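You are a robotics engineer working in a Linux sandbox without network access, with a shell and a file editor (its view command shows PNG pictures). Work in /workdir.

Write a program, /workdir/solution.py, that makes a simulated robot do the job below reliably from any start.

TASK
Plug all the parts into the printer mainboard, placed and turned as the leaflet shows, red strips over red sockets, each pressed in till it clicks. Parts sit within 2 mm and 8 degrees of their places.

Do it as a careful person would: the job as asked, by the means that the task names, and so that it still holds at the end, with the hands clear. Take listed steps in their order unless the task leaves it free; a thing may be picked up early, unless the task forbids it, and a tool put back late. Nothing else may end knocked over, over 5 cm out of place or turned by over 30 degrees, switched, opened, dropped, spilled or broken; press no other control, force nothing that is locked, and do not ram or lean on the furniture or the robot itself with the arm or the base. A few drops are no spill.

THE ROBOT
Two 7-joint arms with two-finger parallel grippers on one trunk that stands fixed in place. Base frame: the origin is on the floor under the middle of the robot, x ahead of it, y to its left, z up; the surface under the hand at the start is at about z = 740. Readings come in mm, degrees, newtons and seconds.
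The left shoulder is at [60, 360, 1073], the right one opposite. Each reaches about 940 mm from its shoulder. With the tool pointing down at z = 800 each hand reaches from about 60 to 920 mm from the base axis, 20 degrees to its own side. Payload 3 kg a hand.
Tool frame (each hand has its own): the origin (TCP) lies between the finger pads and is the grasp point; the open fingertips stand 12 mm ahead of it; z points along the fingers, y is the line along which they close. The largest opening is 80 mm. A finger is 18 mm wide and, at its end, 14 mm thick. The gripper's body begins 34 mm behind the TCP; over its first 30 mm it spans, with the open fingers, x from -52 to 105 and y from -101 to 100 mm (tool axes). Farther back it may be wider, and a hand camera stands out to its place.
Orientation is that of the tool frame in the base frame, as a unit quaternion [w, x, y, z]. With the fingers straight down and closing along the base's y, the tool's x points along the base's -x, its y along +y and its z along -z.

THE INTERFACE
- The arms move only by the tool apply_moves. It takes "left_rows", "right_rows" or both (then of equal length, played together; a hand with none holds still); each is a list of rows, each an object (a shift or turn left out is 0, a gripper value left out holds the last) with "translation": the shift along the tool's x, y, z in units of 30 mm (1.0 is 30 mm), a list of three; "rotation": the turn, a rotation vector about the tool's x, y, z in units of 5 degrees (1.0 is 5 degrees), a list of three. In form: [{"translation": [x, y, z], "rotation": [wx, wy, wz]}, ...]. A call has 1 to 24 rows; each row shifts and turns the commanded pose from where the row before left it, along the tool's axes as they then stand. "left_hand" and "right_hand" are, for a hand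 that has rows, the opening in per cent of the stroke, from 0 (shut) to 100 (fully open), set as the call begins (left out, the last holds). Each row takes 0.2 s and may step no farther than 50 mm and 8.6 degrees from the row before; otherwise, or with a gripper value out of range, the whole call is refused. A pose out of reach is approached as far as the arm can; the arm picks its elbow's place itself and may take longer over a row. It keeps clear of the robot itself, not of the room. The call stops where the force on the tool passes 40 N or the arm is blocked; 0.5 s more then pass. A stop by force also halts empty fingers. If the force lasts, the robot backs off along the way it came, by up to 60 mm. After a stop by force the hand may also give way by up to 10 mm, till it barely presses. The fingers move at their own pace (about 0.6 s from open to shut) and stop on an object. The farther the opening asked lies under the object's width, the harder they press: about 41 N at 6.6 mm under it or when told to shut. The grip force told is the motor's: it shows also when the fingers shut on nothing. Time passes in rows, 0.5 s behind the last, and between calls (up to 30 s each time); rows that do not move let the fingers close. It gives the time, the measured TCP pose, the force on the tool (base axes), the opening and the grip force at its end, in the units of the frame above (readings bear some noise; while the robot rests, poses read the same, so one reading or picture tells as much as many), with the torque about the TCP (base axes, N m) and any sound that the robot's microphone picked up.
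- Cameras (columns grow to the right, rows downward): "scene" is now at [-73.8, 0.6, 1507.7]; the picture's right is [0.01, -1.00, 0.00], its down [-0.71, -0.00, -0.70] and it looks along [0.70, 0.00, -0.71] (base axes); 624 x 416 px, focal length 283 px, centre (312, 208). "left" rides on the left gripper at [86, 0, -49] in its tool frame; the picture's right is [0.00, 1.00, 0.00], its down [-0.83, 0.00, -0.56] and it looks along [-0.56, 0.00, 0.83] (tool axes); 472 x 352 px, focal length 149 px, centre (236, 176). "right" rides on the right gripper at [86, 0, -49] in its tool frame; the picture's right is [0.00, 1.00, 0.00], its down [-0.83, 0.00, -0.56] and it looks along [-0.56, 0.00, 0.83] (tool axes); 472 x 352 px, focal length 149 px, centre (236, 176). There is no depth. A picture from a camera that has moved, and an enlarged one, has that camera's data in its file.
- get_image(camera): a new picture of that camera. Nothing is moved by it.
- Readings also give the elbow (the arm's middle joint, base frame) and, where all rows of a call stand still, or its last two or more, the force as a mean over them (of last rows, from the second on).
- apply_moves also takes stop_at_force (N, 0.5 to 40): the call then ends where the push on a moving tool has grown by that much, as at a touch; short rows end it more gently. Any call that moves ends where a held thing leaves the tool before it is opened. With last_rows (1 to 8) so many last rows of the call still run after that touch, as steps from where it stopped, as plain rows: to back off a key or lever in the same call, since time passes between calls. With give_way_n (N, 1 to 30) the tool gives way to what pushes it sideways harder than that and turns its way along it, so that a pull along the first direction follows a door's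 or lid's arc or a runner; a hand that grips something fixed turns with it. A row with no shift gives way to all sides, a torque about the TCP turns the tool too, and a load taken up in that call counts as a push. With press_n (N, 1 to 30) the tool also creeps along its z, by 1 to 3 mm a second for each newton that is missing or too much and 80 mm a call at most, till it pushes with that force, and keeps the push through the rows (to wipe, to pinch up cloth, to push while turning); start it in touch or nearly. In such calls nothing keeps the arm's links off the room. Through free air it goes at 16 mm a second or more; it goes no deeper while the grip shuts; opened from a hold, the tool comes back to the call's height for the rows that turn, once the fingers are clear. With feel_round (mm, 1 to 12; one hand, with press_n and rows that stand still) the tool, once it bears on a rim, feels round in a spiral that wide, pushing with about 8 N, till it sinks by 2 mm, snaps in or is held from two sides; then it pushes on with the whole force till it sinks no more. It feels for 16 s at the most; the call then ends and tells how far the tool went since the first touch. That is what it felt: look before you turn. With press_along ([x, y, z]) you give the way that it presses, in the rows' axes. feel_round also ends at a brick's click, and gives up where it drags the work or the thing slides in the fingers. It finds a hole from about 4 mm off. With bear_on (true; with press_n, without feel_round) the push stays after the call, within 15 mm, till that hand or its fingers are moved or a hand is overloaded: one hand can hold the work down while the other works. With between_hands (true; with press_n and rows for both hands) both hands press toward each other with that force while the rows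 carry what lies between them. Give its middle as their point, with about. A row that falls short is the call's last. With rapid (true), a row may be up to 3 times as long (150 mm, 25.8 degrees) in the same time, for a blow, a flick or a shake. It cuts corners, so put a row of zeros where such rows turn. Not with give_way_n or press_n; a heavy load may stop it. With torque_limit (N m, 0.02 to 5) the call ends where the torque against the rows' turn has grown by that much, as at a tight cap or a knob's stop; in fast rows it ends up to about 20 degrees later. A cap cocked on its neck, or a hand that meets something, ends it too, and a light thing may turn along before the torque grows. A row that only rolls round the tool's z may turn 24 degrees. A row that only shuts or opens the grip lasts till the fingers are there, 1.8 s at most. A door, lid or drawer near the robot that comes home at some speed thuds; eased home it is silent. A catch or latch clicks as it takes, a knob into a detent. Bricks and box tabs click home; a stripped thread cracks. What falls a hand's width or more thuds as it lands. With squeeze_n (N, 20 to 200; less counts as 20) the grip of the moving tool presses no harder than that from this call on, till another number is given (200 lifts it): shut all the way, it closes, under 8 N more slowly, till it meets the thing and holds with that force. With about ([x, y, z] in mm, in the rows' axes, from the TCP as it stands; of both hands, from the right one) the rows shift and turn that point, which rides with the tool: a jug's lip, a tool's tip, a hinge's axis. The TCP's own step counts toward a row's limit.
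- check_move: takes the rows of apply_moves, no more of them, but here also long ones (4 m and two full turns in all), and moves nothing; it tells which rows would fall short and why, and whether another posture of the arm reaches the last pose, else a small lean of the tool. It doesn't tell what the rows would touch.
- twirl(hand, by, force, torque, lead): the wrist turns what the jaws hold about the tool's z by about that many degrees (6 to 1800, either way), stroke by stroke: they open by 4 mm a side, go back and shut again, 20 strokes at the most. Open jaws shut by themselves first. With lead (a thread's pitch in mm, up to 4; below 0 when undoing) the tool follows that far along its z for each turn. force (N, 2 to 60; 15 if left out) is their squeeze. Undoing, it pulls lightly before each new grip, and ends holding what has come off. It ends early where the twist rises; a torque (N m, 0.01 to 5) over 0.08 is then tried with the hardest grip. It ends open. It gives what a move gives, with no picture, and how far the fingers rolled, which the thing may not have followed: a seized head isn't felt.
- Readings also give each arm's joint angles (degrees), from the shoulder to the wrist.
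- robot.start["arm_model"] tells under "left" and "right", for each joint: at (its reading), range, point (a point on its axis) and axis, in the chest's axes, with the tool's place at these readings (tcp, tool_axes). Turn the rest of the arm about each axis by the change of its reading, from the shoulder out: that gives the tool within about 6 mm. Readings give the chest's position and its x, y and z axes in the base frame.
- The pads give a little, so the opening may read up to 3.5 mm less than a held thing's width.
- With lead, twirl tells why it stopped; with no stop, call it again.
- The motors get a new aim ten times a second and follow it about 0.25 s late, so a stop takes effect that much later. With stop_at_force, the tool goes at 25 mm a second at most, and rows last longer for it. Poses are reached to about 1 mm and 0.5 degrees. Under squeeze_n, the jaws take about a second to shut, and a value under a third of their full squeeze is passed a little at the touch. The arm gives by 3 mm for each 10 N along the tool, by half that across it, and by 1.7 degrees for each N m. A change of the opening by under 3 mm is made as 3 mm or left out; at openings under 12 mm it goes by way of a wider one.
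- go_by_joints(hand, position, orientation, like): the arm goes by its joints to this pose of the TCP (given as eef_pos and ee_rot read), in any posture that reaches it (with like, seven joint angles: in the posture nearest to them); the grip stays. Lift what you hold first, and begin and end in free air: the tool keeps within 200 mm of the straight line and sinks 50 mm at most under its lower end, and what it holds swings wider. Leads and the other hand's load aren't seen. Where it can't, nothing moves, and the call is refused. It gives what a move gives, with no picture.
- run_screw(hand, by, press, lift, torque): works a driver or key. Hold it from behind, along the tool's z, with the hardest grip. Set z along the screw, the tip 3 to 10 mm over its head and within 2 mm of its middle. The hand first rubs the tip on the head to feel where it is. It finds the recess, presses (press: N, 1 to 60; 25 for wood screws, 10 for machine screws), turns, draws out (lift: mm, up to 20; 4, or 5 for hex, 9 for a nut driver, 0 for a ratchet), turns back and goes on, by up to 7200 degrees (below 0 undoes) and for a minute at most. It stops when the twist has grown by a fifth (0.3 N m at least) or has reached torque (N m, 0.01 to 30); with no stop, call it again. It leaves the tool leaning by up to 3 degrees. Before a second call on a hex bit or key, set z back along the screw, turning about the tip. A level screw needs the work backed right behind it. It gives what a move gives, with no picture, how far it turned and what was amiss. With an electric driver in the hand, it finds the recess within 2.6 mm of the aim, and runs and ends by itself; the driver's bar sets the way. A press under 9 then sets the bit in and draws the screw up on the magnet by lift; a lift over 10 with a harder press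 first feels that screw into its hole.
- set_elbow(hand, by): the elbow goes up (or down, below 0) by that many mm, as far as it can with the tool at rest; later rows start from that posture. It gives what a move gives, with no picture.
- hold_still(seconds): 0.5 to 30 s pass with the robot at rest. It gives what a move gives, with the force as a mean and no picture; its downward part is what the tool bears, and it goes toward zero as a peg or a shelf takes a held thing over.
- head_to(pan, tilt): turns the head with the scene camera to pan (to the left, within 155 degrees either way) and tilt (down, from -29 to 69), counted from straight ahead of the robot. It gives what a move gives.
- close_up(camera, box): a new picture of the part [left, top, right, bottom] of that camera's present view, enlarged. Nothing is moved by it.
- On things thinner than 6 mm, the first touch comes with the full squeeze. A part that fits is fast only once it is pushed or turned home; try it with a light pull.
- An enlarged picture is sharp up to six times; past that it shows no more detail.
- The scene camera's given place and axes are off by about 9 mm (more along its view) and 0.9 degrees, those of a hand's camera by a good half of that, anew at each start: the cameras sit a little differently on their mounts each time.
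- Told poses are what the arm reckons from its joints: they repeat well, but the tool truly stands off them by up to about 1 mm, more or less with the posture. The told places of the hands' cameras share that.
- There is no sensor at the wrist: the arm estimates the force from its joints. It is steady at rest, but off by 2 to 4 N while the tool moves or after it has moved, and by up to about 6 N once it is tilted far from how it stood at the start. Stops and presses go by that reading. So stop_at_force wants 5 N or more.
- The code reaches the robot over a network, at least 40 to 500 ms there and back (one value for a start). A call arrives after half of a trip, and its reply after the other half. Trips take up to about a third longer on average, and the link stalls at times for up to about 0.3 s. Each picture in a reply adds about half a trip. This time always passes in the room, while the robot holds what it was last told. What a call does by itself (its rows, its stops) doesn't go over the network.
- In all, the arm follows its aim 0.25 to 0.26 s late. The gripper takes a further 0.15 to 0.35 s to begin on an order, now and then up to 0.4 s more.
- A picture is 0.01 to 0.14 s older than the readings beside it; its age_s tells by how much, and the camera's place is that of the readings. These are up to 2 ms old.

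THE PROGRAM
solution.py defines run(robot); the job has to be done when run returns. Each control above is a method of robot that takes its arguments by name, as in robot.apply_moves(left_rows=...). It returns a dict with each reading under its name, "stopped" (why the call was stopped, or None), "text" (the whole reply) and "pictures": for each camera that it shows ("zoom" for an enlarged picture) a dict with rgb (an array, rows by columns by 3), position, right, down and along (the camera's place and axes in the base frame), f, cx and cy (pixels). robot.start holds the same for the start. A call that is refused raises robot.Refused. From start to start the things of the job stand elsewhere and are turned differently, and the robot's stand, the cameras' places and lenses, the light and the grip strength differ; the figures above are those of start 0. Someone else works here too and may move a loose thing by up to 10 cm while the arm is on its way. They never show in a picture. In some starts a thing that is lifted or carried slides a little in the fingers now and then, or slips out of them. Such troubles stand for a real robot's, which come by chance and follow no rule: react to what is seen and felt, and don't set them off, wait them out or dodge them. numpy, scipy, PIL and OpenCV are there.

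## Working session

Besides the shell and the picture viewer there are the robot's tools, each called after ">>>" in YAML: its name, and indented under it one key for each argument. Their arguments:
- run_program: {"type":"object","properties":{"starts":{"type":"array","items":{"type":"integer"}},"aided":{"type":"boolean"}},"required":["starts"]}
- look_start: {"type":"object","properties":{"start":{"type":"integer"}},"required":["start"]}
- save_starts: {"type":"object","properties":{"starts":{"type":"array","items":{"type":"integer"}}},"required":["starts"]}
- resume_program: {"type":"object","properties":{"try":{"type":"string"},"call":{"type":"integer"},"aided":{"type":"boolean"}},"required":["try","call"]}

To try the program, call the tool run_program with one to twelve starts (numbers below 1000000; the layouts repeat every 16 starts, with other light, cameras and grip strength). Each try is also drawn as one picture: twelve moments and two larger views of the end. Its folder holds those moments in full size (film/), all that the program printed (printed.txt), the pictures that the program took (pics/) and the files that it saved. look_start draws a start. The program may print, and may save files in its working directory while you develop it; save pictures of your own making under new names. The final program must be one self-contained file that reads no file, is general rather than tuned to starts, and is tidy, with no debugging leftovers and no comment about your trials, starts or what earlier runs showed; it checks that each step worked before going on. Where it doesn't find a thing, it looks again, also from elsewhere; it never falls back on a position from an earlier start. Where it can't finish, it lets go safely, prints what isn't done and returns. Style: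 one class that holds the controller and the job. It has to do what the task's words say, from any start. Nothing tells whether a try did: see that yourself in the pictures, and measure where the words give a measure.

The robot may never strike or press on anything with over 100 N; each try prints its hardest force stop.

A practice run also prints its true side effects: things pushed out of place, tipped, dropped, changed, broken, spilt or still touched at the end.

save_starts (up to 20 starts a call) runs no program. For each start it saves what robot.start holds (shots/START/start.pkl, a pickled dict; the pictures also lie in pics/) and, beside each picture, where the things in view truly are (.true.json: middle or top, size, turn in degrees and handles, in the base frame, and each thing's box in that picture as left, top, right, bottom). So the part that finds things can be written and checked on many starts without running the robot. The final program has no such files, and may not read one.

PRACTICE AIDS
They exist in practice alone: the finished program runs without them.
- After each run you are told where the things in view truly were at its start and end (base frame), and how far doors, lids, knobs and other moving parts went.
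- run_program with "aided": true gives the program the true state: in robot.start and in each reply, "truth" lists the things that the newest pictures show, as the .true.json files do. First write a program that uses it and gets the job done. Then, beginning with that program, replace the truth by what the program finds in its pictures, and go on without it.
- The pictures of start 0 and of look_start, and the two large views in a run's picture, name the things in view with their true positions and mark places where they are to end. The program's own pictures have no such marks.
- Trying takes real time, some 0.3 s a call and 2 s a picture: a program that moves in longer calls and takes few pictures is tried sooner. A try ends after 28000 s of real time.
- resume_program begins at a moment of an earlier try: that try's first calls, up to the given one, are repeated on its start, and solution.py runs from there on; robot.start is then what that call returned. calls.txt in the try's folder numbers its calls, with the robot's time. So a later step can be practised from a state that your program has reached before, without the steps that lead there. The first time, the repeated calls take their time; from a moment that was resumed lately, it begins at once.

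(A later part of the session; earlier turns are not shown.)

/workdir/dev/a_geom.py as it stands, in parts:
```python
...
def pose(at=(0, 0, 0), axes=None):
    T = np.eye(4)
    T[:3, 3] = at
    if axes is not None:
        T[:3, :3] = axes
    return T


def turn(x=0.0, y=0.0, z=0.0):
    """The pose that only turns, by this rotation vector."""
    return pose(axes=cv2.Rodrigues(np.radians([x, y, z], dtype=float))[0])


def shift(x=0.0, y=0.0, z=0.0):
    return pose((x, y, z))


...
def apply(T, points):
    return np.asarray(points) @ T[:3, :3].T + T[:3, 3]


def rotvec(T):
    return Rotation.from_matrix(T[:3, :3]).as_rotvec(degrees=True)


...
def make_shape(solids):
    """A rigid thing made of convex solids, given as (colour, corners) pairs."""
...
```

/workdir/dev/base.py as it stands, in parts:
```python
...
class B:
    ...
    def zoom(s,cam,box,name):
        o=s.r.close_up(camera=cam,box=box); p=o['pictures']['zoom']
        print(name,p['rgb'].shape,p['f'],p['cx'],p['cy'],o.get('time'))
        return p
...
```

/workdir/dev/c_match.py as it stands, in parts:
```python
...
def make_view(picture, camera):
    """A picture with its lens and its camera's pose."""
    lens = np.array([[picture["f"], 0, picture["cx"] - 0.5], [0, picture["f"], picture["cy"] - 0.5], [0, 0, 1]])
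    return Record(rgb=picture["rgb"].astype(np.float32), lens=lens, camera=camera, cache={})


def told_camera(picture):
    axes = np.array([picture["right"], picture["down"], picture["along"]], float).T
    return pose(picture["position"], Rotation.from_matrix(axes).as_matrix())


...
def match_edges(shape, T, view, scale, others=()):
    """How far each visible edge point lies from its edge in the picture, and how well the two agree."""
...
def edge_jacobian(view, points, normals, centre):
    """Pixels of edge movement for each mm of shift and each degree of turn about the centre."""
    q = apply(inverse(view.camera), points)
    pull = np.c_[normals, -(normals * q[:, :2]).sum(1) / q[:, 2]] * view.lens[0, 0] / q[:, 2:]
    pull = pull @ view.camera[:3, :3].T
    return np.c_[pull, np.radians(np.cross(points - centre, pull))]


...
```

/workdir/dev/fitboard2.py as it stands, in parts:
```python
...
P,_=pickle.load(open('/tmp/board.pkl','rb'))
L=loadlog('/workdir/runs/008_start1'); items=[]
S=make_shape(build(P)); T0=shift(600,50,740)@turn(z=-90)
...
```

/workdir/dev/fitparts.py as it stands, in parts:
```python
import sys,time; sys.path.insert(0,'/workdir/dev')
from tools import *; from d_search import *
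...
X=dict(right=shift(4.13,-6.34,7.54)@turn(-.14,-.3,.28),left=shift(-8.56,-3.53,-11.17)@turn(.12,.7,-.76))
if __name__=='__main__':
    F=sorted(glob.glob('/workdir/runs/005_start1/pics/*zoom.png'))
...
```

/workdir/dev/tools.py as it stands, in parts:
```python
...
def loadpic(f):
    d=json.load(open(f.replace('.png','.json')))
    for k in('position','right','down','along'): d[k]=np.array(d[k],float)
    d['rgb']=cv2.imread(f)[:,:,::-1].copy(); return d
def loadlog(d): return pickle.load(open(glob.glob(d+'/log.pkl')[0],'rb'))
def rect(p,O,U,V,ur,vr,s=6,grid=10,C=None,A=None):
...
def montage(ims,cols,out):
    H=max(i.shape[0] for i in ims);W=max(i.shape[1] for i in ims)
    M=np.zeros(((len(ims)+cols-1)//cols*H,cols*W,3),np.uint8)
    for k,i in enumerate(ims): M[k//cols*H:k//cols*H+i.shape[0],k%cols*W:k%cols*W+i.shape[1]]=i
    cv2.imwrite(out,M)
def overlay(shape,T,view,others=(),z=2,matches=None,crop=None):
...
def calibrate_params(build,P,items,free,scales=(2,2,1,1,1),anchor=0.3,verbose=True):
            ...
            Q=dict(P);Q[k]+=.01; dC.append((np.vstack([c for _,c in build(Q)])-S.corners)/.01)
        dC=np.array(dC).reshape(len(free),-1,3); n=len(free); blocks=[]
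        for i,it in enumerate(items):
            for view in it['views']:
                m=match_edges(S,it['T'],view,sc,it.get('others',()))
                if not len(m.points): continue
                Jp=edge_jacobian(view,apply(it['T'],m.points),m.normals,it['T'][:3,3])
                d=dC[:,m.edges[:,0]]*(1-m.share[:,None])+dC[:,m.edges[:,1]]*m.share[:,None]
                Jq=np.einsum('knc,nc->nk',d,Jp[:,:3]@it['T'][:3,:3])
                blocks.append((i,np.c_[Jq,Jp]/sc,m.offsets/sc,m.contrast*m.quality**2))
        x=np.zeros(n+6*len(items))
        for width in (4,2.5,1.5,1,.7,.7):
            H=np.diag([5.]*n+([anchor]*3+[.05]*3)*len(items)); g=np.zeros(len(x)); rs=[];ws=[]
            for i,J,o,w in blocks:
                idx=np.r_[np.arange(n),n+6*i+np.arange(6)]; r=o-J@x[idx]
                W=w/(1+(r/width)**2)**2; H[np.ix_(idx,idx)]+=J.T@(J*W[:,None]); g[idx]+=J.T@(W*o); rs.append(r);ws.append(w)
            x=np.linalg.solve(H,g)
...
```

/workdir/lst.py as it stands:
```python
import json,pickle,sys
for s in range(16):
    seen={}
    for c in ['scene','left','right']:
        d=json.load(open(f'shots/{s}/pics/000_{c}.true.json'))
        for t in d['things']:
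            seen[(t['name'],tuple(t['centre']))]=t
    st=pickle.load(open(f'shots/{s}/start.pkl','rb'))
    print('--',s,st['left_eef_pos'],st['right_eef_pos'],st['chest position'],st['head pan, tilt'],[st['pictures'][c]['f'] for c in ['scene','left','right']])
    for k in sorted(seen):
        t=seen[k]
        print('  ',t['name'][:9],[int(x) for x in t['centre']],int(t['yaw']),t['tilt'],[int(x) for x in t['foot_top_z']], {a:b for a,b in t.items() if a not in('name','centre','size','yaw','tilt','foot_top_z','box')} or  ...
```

View /tmp/a.png

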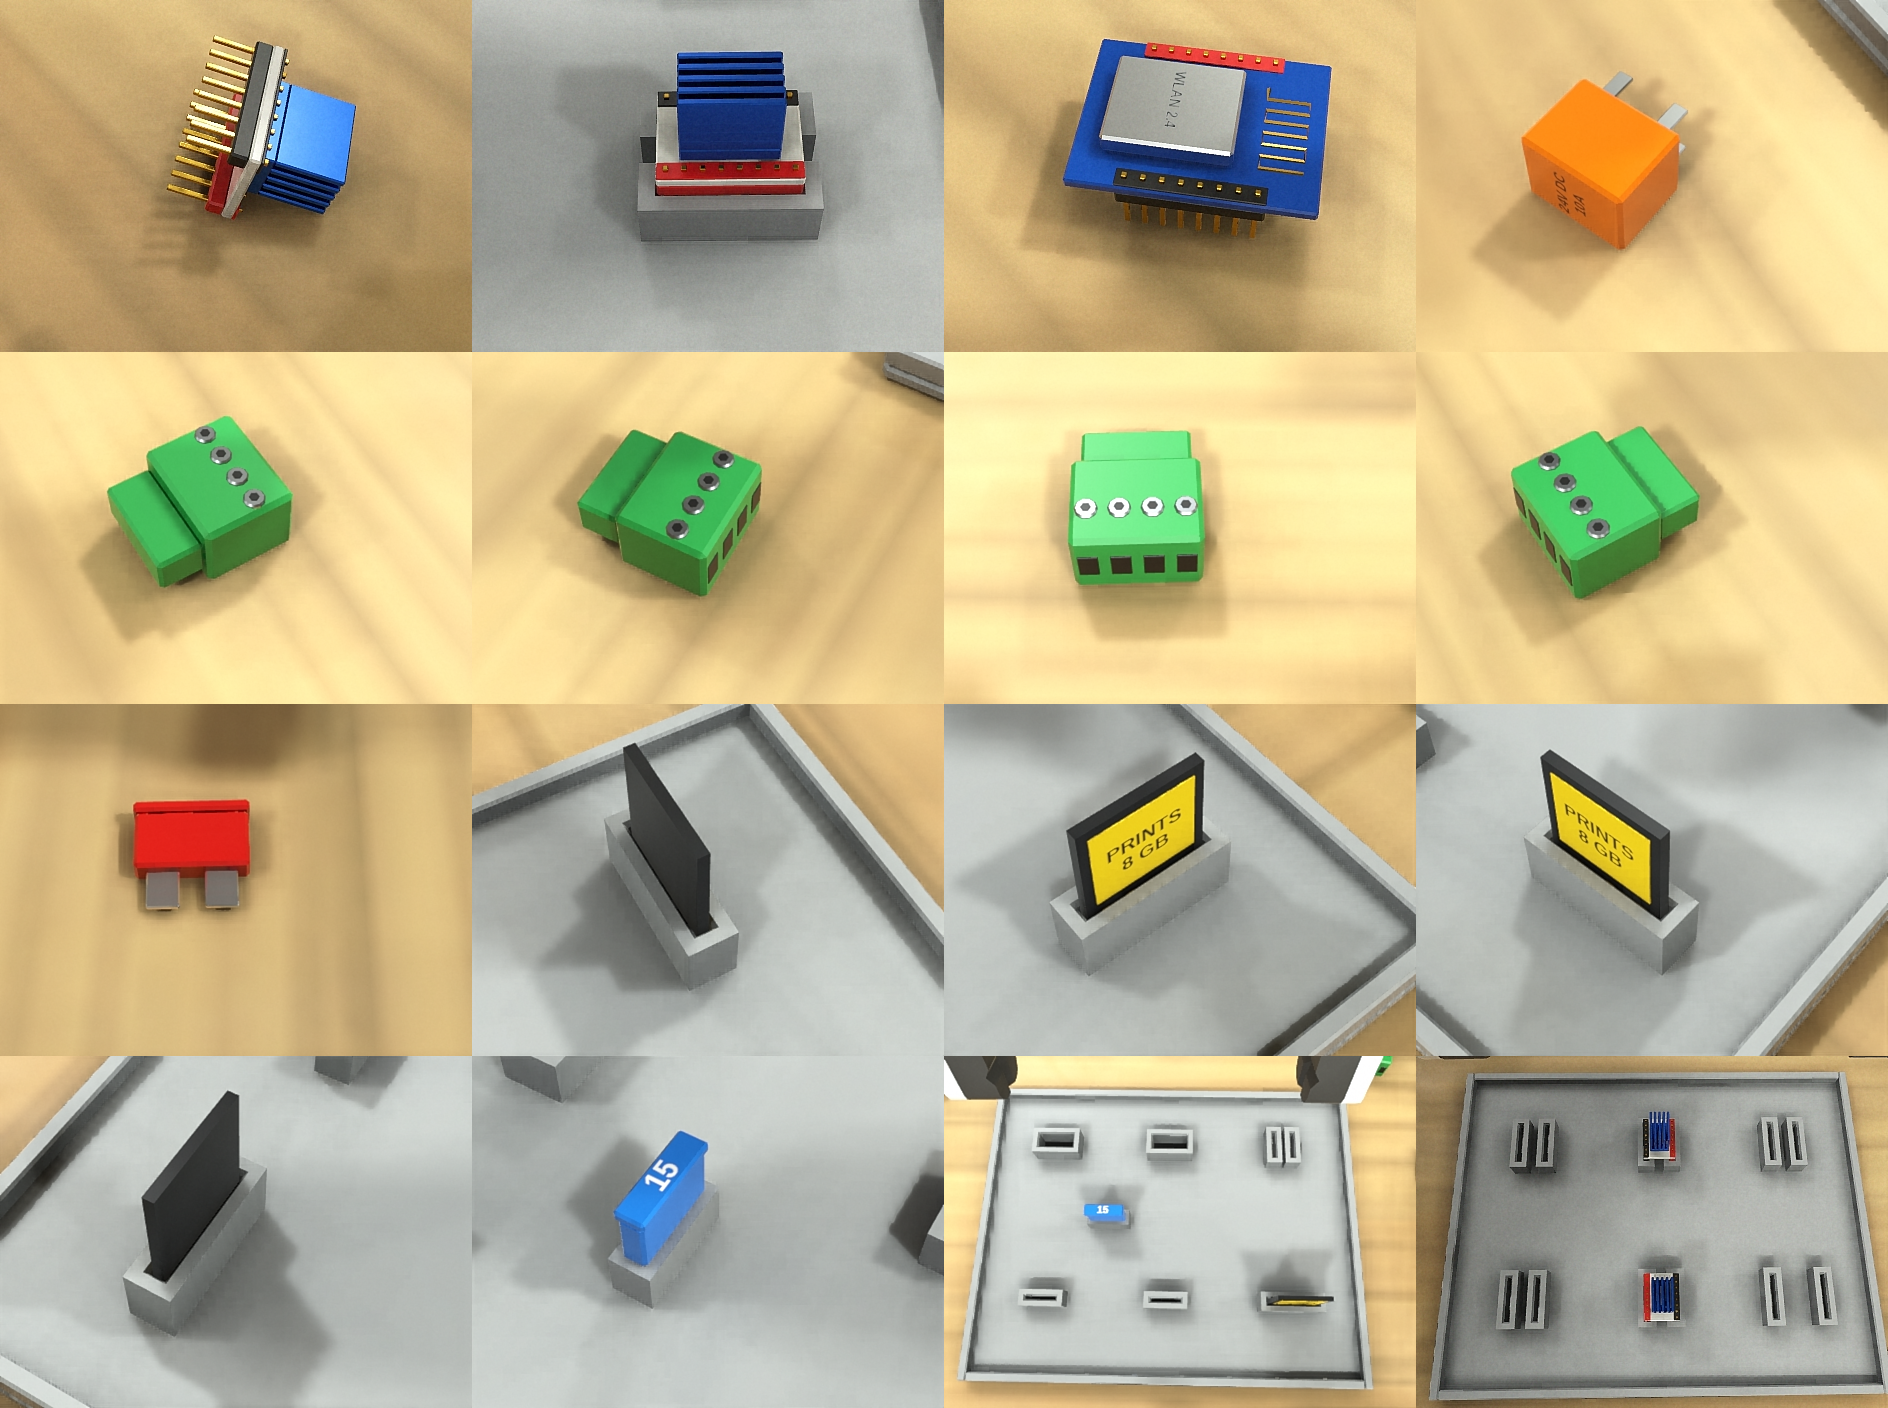

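View /workdir/start0/pics/000_scene.png

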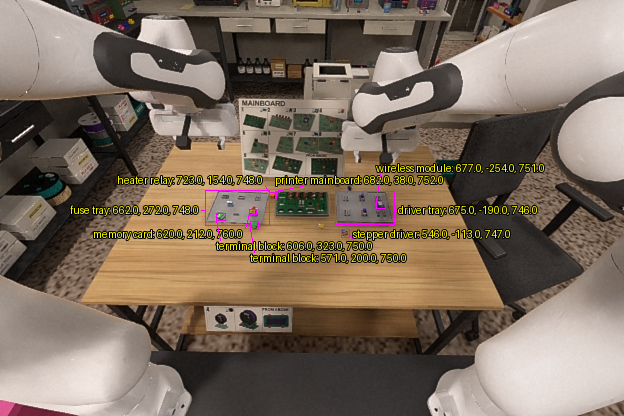

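```bash
cd /workdir && ls runs/006_start16/pics; python3 lst.py | head -40; python3 - <<'E'
import sys; sys.path.insert(0,'dev')
from tools import *
for f in sorted(glob.glob('/workdir/runs/006_start16/pics/*.png')):
    p=loadpic(f); print(f[-14:],p['f'],p['position'],p['along'])
E
cat shots/1/pics/000_scene.true.json | head -c 1500
```

```text
000_left.json
000_left.png
000_right.json
000_right.png
000_scene.json
000_scene.png
003_scene.json
003_scene.png
004_zoom.json
004_zoom.png
005_zoom.json
005_zoom.png
007_zoom.json
007_zoom.png
-- 0 [565.9, 290.1, 1079.2] [595.5, -174.9, 1023.2] [-0.0, 0.3, 1072.9] [0.3, 45.2] [282.8, 149.2, 149.2]
   blade fus [578, -32, 742] -20 87 [739, 746]  
   blade fus [650, 212, 746] 152 87 [743, 750]  
   blade fus [666, 303, 756] -93 0 [746, 765]  
   driver tr [675, -190, 746] -90 0 [740, 752]  
   fuse tray [662, 272, 748] -92 0 [740, 756]  
   heater re [723, 154, 748] -102 90 [740, 755]  
   memory ca [620, 212, 760] -92 0 [744, 776]  
   printer m [682, 38, 752] -89 0 [740, 764]  
   stepper d [546, -113, 747] 28 105 [737, 758]  
   stepper d [637, -190, 757] -90 0 [746, 768]  
   stepper d [713, -190, 757] 90 0 [746, 768]  
   stepper d [775, -149, 747] 168 105 [737, 758]  
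   stepper d [795, -100, 747] 29 105 [737, 758]  
   terminal  [571, 200, 750] -107 110 [740, 761]  
   terminal  [606, 323, 750] 151 90 [744, 757]  
   wireless  [677, -254, 751] 99 0 [744, 757]  
-- 1 [643.5, 268.1, 1079.7] [644.8, -194.6, 1062.5] [0.0, 0.2, 1072.9] [9.4, 49.0] [240.7, 149.2, 149.2]
   blade fus [465, 477, 742] 3 87 [739, 746]  
   blade fus [487, 158, 742] 174 87 [739, 746]  
   driver tr [625, -190, 746] -90 0 [740, 752]  
   fuse tray [625, 290, 748] -90 0 [740, 756]  
   heater re [759, 357, 748] -156 90 [740, 755]  
   leaflet [886, 72, 873] -84 0 [740, 1005]  [420.0, 193.0, 265.0]
   memory ca [585, 228, 760] -90 0 [744, 776]  
   printer m [600, 50, 752] -90 0 [740, 764]  
   stepper d [486, -58, 747] 129 105 [737, 758]  
   stepper d [587, -190, 757] -90 0 [746, 768]  
   stepper d [663, -190, 757] 90 0 [746, 768]  
   stepper d [712, -37, 747] 125 105 [737, 758]  
   stepper d [721, 103, 747] 90 105 [737, 758]  
   terminal  [721, 439, 746] -87 90 [740, 753]  
   terminal  [735, 172, 746] -101 90 [740, 753]  
   wireless  [652, -365, 747] 40 0 [740, 753]  
-- 2 [520.4, 303.1, 985.0] [629.0, -283.9, 990.8] [-0.1, 0.1, 1072.9] [-4.8, 48.6] [324.2, 149.2, 149.2]
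   blade fus [638, 277, 756] -83 0 [746, 765]  
   blade fus [723, 109, 742] 39 87 [739, 746]  
   driver tr [625, -240, 746] -90 0 [740, 752]  
   fuse tray [640, 246, 748] -83 0 [740, 756]  
   heater re [574, 229, 753] 16 99 [744, 763]  
s/000_left.png 149.2 [ 390.8  201.  1105.7] [ 0.56 -0.   -0.83]
/000_right.png 149.2 [ 499.1 -253.  1065.4] [ 0.56 -0.   -0.83]
/000_scene.png 310.7 [ -80.3   15.2 1500.3] [ 0.63  0.11 -0.77]
/003_scene.png 310.7 [ -80.3   15.3 1500.3] [ 0.63  0.11 -0.77]
s/004_zoom.png 1251.6 [ -80.3   15.2 1500.3] [ 0.63  0.11 -0.77]
s/005_zoom.png 660.1 [ -80.3   15.2 1500.3] [ 0.63  0.11 -0.77]
s/007_zoom.png 371.5 [617.2  37.6 928.1] [ 0.32 -0.   -0.95]
{"time_s": 0.0, "things": [{"name": "printer mainboard", "centre": [600.0, 50.0, 752.0], "size": [196.0, 126.0, 24.0], "yaw": -90.0, "tilt": 0, "foot_top_z": [740.0, 764.0], "box": [307, 195, 356, 224]}, {"name": "stepper driver", "centre": [721.0, 103.0, 747.0], "size": [16.0, 20.0, 22.0], "yaw": 90.0, "tilt": 105, "foot_top_z": [737.0, 758.0]}, {"name": "stepper driver", "centre": [663.0, -190.0, 757.0], "size": [16.0, 20.0, 22.0], "yaw": 90.0, "tilt": 0, "foot_top_z": [746.0, 768.0]}, {"name": "stepper driver", "centre": [486.0, -58.0, 747.0], "size": [16.0, 20.0, 22.0], "yaw": 129.0, "tilt": 105, "foot_top_z": [737.0, 758.0]}, {"name": "stepper driver", "centre": [712.0, -37.0, 747.0], "size": [16.0, 20.0, 22.0], "yaw": 125.0, "tilt": 105, "foot_top_z": [737.0, 758.0]}, {"name": "stepper driver", "centre": [587.0, -190.0, 757.0], "size": [16.0, 20.0, 22.0], "yaw": -90.0, "tilt": 0, "foot_top_z": [746.0, 768.0]}, {"name": "wireless module", "centre": [652.0, -365.0, 747.0], "size": [26.0, 34.0, 13.0], "yaw": 40.0, "tilt": 0, "foot_top_z": [740.0, 753.0], "box": [428, 209, 438, 217]}, {"name": "heater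 relay", "centre": [759.0, 357.0, 748.0], "size": [16.0, 20.0, 22.0], "yaw": -156.0, "tilt": 90, "foot_top_z": [740.0, 755.0]}, {"name": "memory card", "centre": [585.0, 228.0, 760.0], "size": [24.0, 2.0, 32.0], "yaw": -90.0, "tilt": 0, "foot_top_z": [744.0, 776.0]}, {"name": "terminal block", "centre": [735.0, 172.0, 746.0], "size": [20.0, 13.0, 24.0], "yaw": -101.0, "tilt": 9
```

```bash
cd /workdir && python3 - <<'E'
import sys; sys.path.insert(0,'dev')
from tools import *
montage([cv2.imread(f'runs/006_start{s}/pics/{n}_zoom.png') for s in (16,19,21) for n in ('004','005')],2,'/tmp/a.png')
import json
for s in range(16):
    T=json.load(open(f'shots/{s}/pics/000_scene.true.json'))['things']
    print(s,[(t['name'][:6],t['centre'][:2],t['yaw']) for t in T if t['name'] in('leaflet','printer mainboard','driver tray','fuse tray')])
E
```

```text
0 [('printe', [682.0, 38.0], -89.0), ('driver', [675.0, -190.0], -90.0), ('fuse t', [662.0, 272.0], -92.0)]
1 [('printe', [600.0, 50.0], -90.0), ('driver', [625.0, -190.0], -90.0), ('fuse t', [625.0, 290.0], -90.0), ('leafle', [886.0, 72.0], -84.0)]
2 [('printe', [578.0, 3.0], -97.0), ('driver', [625.0, -240.0], -90.0), ('fuse t', [640.0, 246.0], -83.0), ('leafle', [870.0, -17.0], -92.0)]
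3 [('printe', [614.0, 61.0], -88.0), ('fuse t', [618.0, 280.0], -92.0), ('driver', [625.0, -190.0], -90.0), ('leafle', [861.0, 71.0], -94.0)]
4 [('printe', [629.0, 40.0], -100.0), ('driver', [675.0, -190.0], -90.0), ('fuse t', [675.0, 290.0], -90.0), ('leafle', [918.0, 23.0], -91.0)]
5 [('printe', [716.0, 16.0], -99.0), ('driver', [775.0, -240.0], -90.0), ('fuse t', [775.0, 240.0], -90.0)]
6 [('printe', [632.0, 38.0], -89.0), ('fuse t', [675.0, 290.0], -90.0), ('driver', [675.0, -190.0], -90.0)]
7 [('printe', [601.0, 28.0], -86.0), ('fuse t', [625.0, 290.0], -90.0), ('driver', [625.0, -190.0], -90.0)]
8 [('printe', [642.0, -3.0], -91.0), ('driver', [675.0, -240.0], -90.0), ('fuse t', [675.0, 240.0], -90.0)]
9 [('printe', [596.0, -11.0], -81.0), ('driver', [624.0, -242.0], -92.0), ('fuse t', [625.0, 240.0], -90.0)]
10 [('printe', [698.0, 42.0], -94.0), ('fuse t', [725.0, 290.0], -90.0), ('driver', [725.0, -190.0], -90.0)]
11 [('printe', [696.0, 76.0], -87.0), ('driver', [725.0, -140.0], -90.0), ('fuse t', [725.0, 340.0], -90.0)]
12 [('printe', [619.0, 164.0], -91.0), ('driver', [675.0, -90.0], -90.0), ('fuse t', [675.0, 390.0], -90.0), ('leafle', [910.0, 169.0], -99.0)]
13 [('printe', [600.0, 0.0], -90.0), ('fuse t', [627.0, 239.0], -94.0), ('driver', [625.0, -240.0], -90.0), ('leafle', [889.0, 9.0], -79.0)]
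14 [('printe', [600.0, 50.0], -90.0), ('fuse t', [625.0, 290.0], -90.0), ('driver', [625.0, -190.0], -90.0)]
15 [('printe', [571.0, 33.0], -90.0), ('fuse t', [601.0, 259.0], -94.0), ('leafle', [823.0, 59.0], -90.0)]
```

View /tmp/a.png

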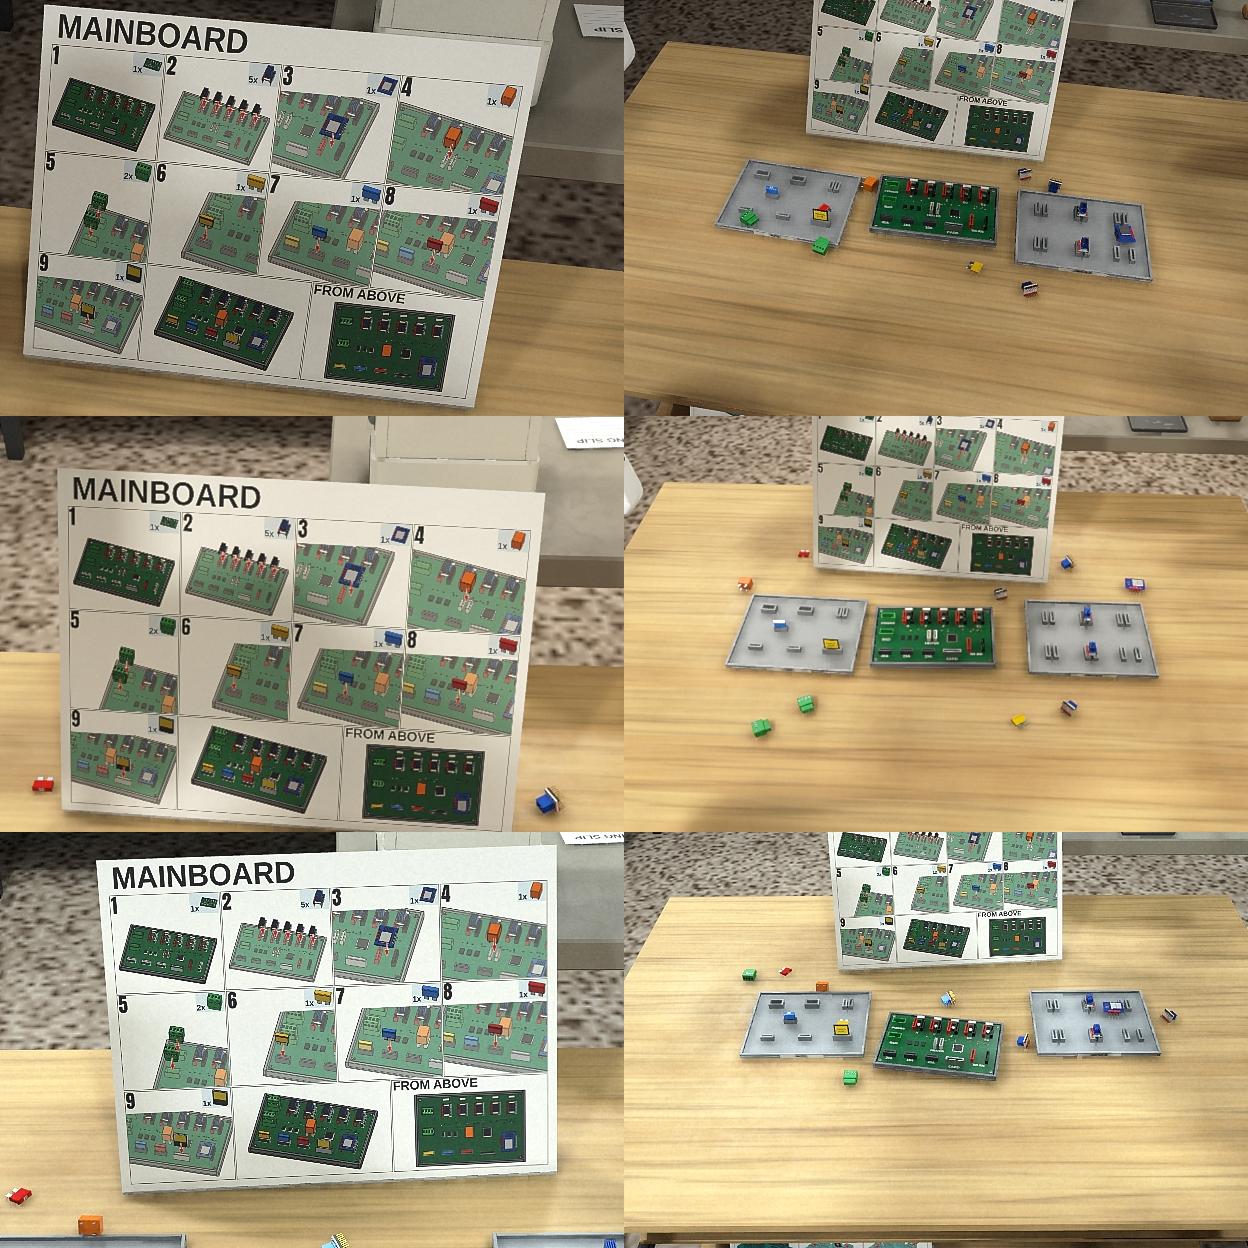

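```bash
cd /workdir && python3 - <<'E'
import sys; sys.path.insert(0,'dev')
from tools import *
L=loadlog('runs/008_start1'); ims=[]
for n,a,o in L:
    if n=='close_up' and a['tag']=='fingers':
        p=o['pictures']['zoom']; print(a['camera'],np.round(a['box']),p['f'],w); ims.append(p['rgb'][:,:,::-1])
    elif 'left_grip_width' in o: w=(o['left_grip_width'],o['right_grip_width'])
montage(ims[:12],4,'/tmp/a.png')
E
```

```text
right [ 99. 148. 373. 352.] 257.9 (80.0, 80.0)
right [128. 177. 344. 339.] 324.9 (80.0, 48.1)
right [149. 193. 323. 323.] 403.6 (80.0, 23.9)
right [161. 202. 311. 313.] 472.5 (80.0, 10.1)
left [ 99. 148. 373. 352.] 257.9 (80.0, 79.8)
left [128. 177. 344. 339.] 324.9 (48.1, 79.8)
left [149. 193. 323. 323.] 403.6 (23.9, 79.8)
left [161. 202. 311. 313.] 472.5 (10.1, 79.8)
```

View /tmp/a.png

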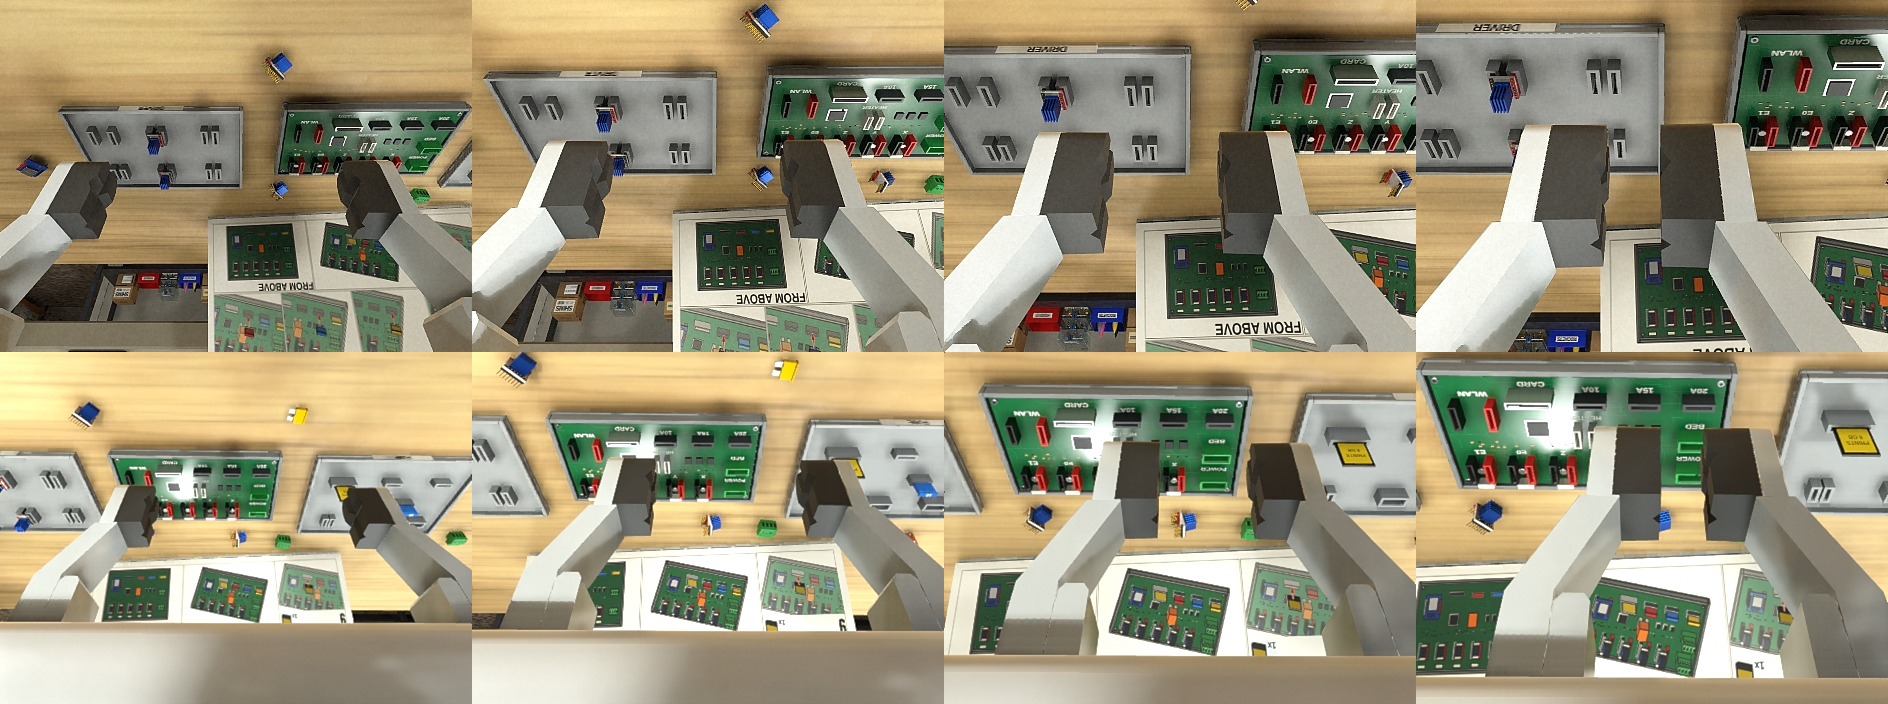

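```bash
cd /workdir && cat > dev/fitfinger.py <<'E'
import sys,time; sys.path.insert(0,'/workdir/dev')
from tools import *; from c_match import *; from base import q2R
M=pose((86,0,-49),np.array([[0,1,0],[-.82708,0,-.56209],[-.56209,0,.82708]]).T)
X=dict(right=shift(4.09,-6.65,8.08)@turn(-.14,-.3,.28),left=shift(-8.52,-3.59,-11.14)@turn(.12,.7,-.76))
def prism(w,prof): return np.array([(x,y,z) for x in(-w/2,w/2) for y,z in prof])
def fingers(P,gap):
    p=Record(**P); S=[]
    for s in(-1,1):
        f=lambda c:(c+[0,gap/2+p.g,0])*[1,s,1]
        S.append(('black',f(prism(p.w,[(0,p.z0),(0,p.z1),(p.t1,p.z1),(p.t0,p.z0)]))))
        S.append(('white',f(prism(p.w,[(p.t0,p.z0),(p.t1,p.z1),(p.b1,p.z1),(p.b0,p.z0)]))))
        S.append(('white',f(prism(p.w,[(p.a0,p.z0),(p.b0,p.z0),(p.b2,-22),(p.a2,-22)]))))
    return S
P=dict(w=17.6,z0=-6,z1=12,t0=10,t1=8.5,b0=15,b1=13,a0=7,a2=17,b2=25,g=0)
if __name__=='__main__':
    L=loadlog('/workdir/runs/008_start1'); D=[]
    for n,a,o in L:
        if n=='close_up' and a['tag']=='fingers':
            h=a['camera']; D.append((h,w[h],make_view(o['pictures']['zoom'],M@X[h])))
        elif 'left_grip_width' in o: w=dict(left=o['left_grip_width'],right=o['right_grip_width'])
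    # joint fit of params with one pose per hand
    T=dict(left=np.eye(4),right=np.eye(4)); free=[k for k in P if k not in('z1',)]; n=len(free)
    for sc in(3,3,2,2,2,1,1,1):
        blocks=[]
        for h,gap,v in D:
            S=make_shape(fingers(P,gap)); dC=[]
            for k in free:
                Q=dict(P);Q[k]+=.01; dC.append((np.vstack([c for _,c in fingers(Q,gap)])-S.corners)/.01)
            dC=np.array(dC); m=match_edges(S,T[h],v,sc)
            Jp=edge_jacobian(v,apply(T[h],m.points),m.normals,T[h][:3,3])
            d=dC[:,m.edges[:,0]]*(1-m.share[:,None])+dC[:,m.edges[:,1]]*m.share[:,None]
            blocks.append((int(h=='left'),np.c_[np.einsum('knc,nc->nk',d,Jp[:,:3]),Jp]/sc,m.offsets/sc,m.contrast*m.quality**2*(m.points[:,2]>-20)))
        x=np.zeros(n+12)
        for width in (4,2.5,1.5,1,.7,.7):
            H=np.diag([5.]*n+([.1]*3+[300]*3)*2); g=np.zeros(len(x))
            for i,J,o,w in blocks:
                idx=np.r_[np.arange(n),n+6*i+np.arange(6)]; r=o-J@x[idx]
                W=w/(1+(r/width)**2)**2; H[np.ix_(idx,idx)]+=J.T@(J*W[:,None]); g[idx]+=J.T@(W*o)
            x=np.linalg.solve(H,g)
        for k,d in zip(free,x): P[k]+=d
        for i,h in enumerate(('right','left')):
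            s=x[n+6*i:n+6*i+6]; T[h]=pose(T[h][:3,3]+s[:3],turn(*s[3:])[:3,:3]@T[h][:3,:3])
    print({k:round(float(v),2) for k,v in P.items()})
    for h in T: print(h,T[h][:3,3],rotvec(T[h]))
    for h,gap,v in D:
        t,s=fit(make_shape(fingers(P,gap)),T[h],[v],(2,1,1),prior=(T[h],[5]*3+[.1]*3)); print(h,gap,t[:3,3],rotvec(t),round(s,2))
    montage([overlay(make_shape(fingers(P,D[i][1])),T[D[i][0]],D[i][2]) for i in(1,3,4,6)],2,'/tmp/a.png')
E
python3 dev/fitfinger.py
```

```text
{'w': 17.78, 'z0': -3.32, 'z1': 12.0, 't0': 9.37, 't1': 9.37, 'b0': 14.4, 'b1': 14.21, 'a0': 8.11, 'a2': 17.36, 'b2': 28.29, 'g': -0.02}
left [ 0.22 -0.05 -2.31] [-0.02 -0.04  0.01]
right [ 0.24  0.02 -2.18] [0.02 0.   0.01]
right 80.0 [ 0.2   0.03 -2.26] [0.02 0.   0.01] 0.55
right 48.1 [ 0.13  0.03 -2.12] [0.02 0.   0.01] 0.5
right 23.9 [ 0.48  0.04 -2.28] [0.02 0.   0.02] 0.53
right 10.1 [ 0.17  0.01 -2.15] [0.02 0.01 0.02] 0.59
left 80.0 [ 0.25 -0.04 -2.31] [-0.02 -0.04  0.01] 0.46
left 48.1 [ 0.14 -0.06 -2.28] [-0.02 -0.04  0.01] 0.45
left 23.9 [ 0.47 -0.08 -2.47] [-0.03 -0.04  0.01] 0.47
left 10.1 [-0.07 -0.01 -2.11] [-0.03 -0.04  0.  ] 0.44
```

View /tmp/a.png

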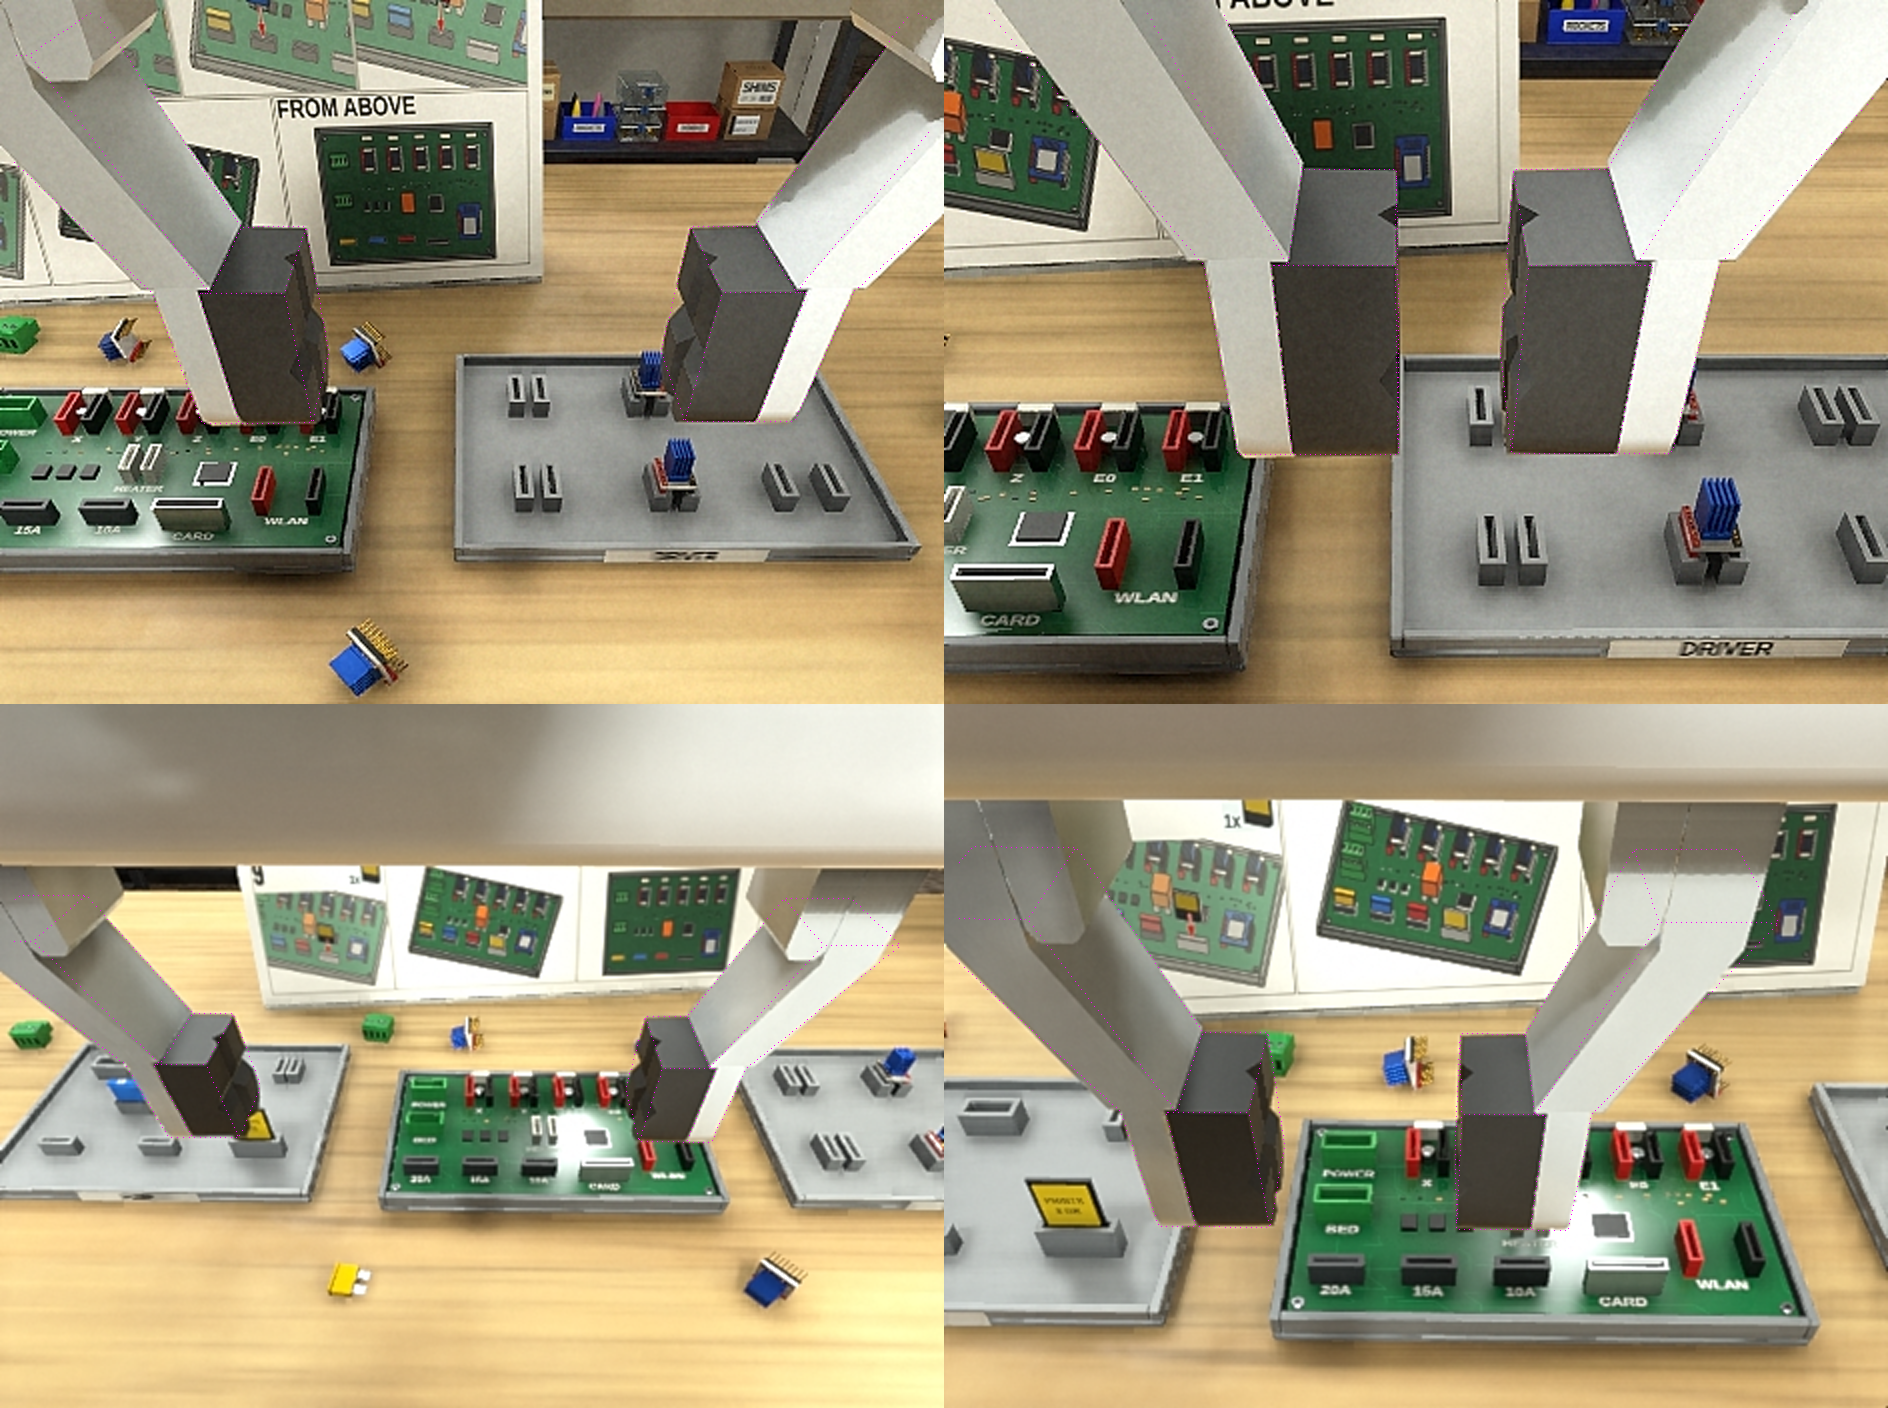

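```bash
cd /workdir && cat > dev/fittray.py <<'E'
import sys,time; sys.path.insert(0,'/workdir/dev')
from tools import *; from c_match import *
from fitparts import X
F=sorted(glob.glob('/workdir/runs/005_start1/pics/*zoom.png'))
if __name__=='__main__':
    ims=[]
    for i,h,O in((34,'left',(625,290,752)),(35,'right',(625,-190,751))):
        p=loadpic(F[i]); C=told_camera(p)@X[h]
        ims.append(rect(p,O,(0,-1,0),(1,0,0),(-110,110),(-90,90),s=4.2,C=C[:3,3],A=C[:3,:3].T))
    montage(ims,2,'/tmp/a.png')
E
python3 dev/fittray.py
```

```text
(no output)
```

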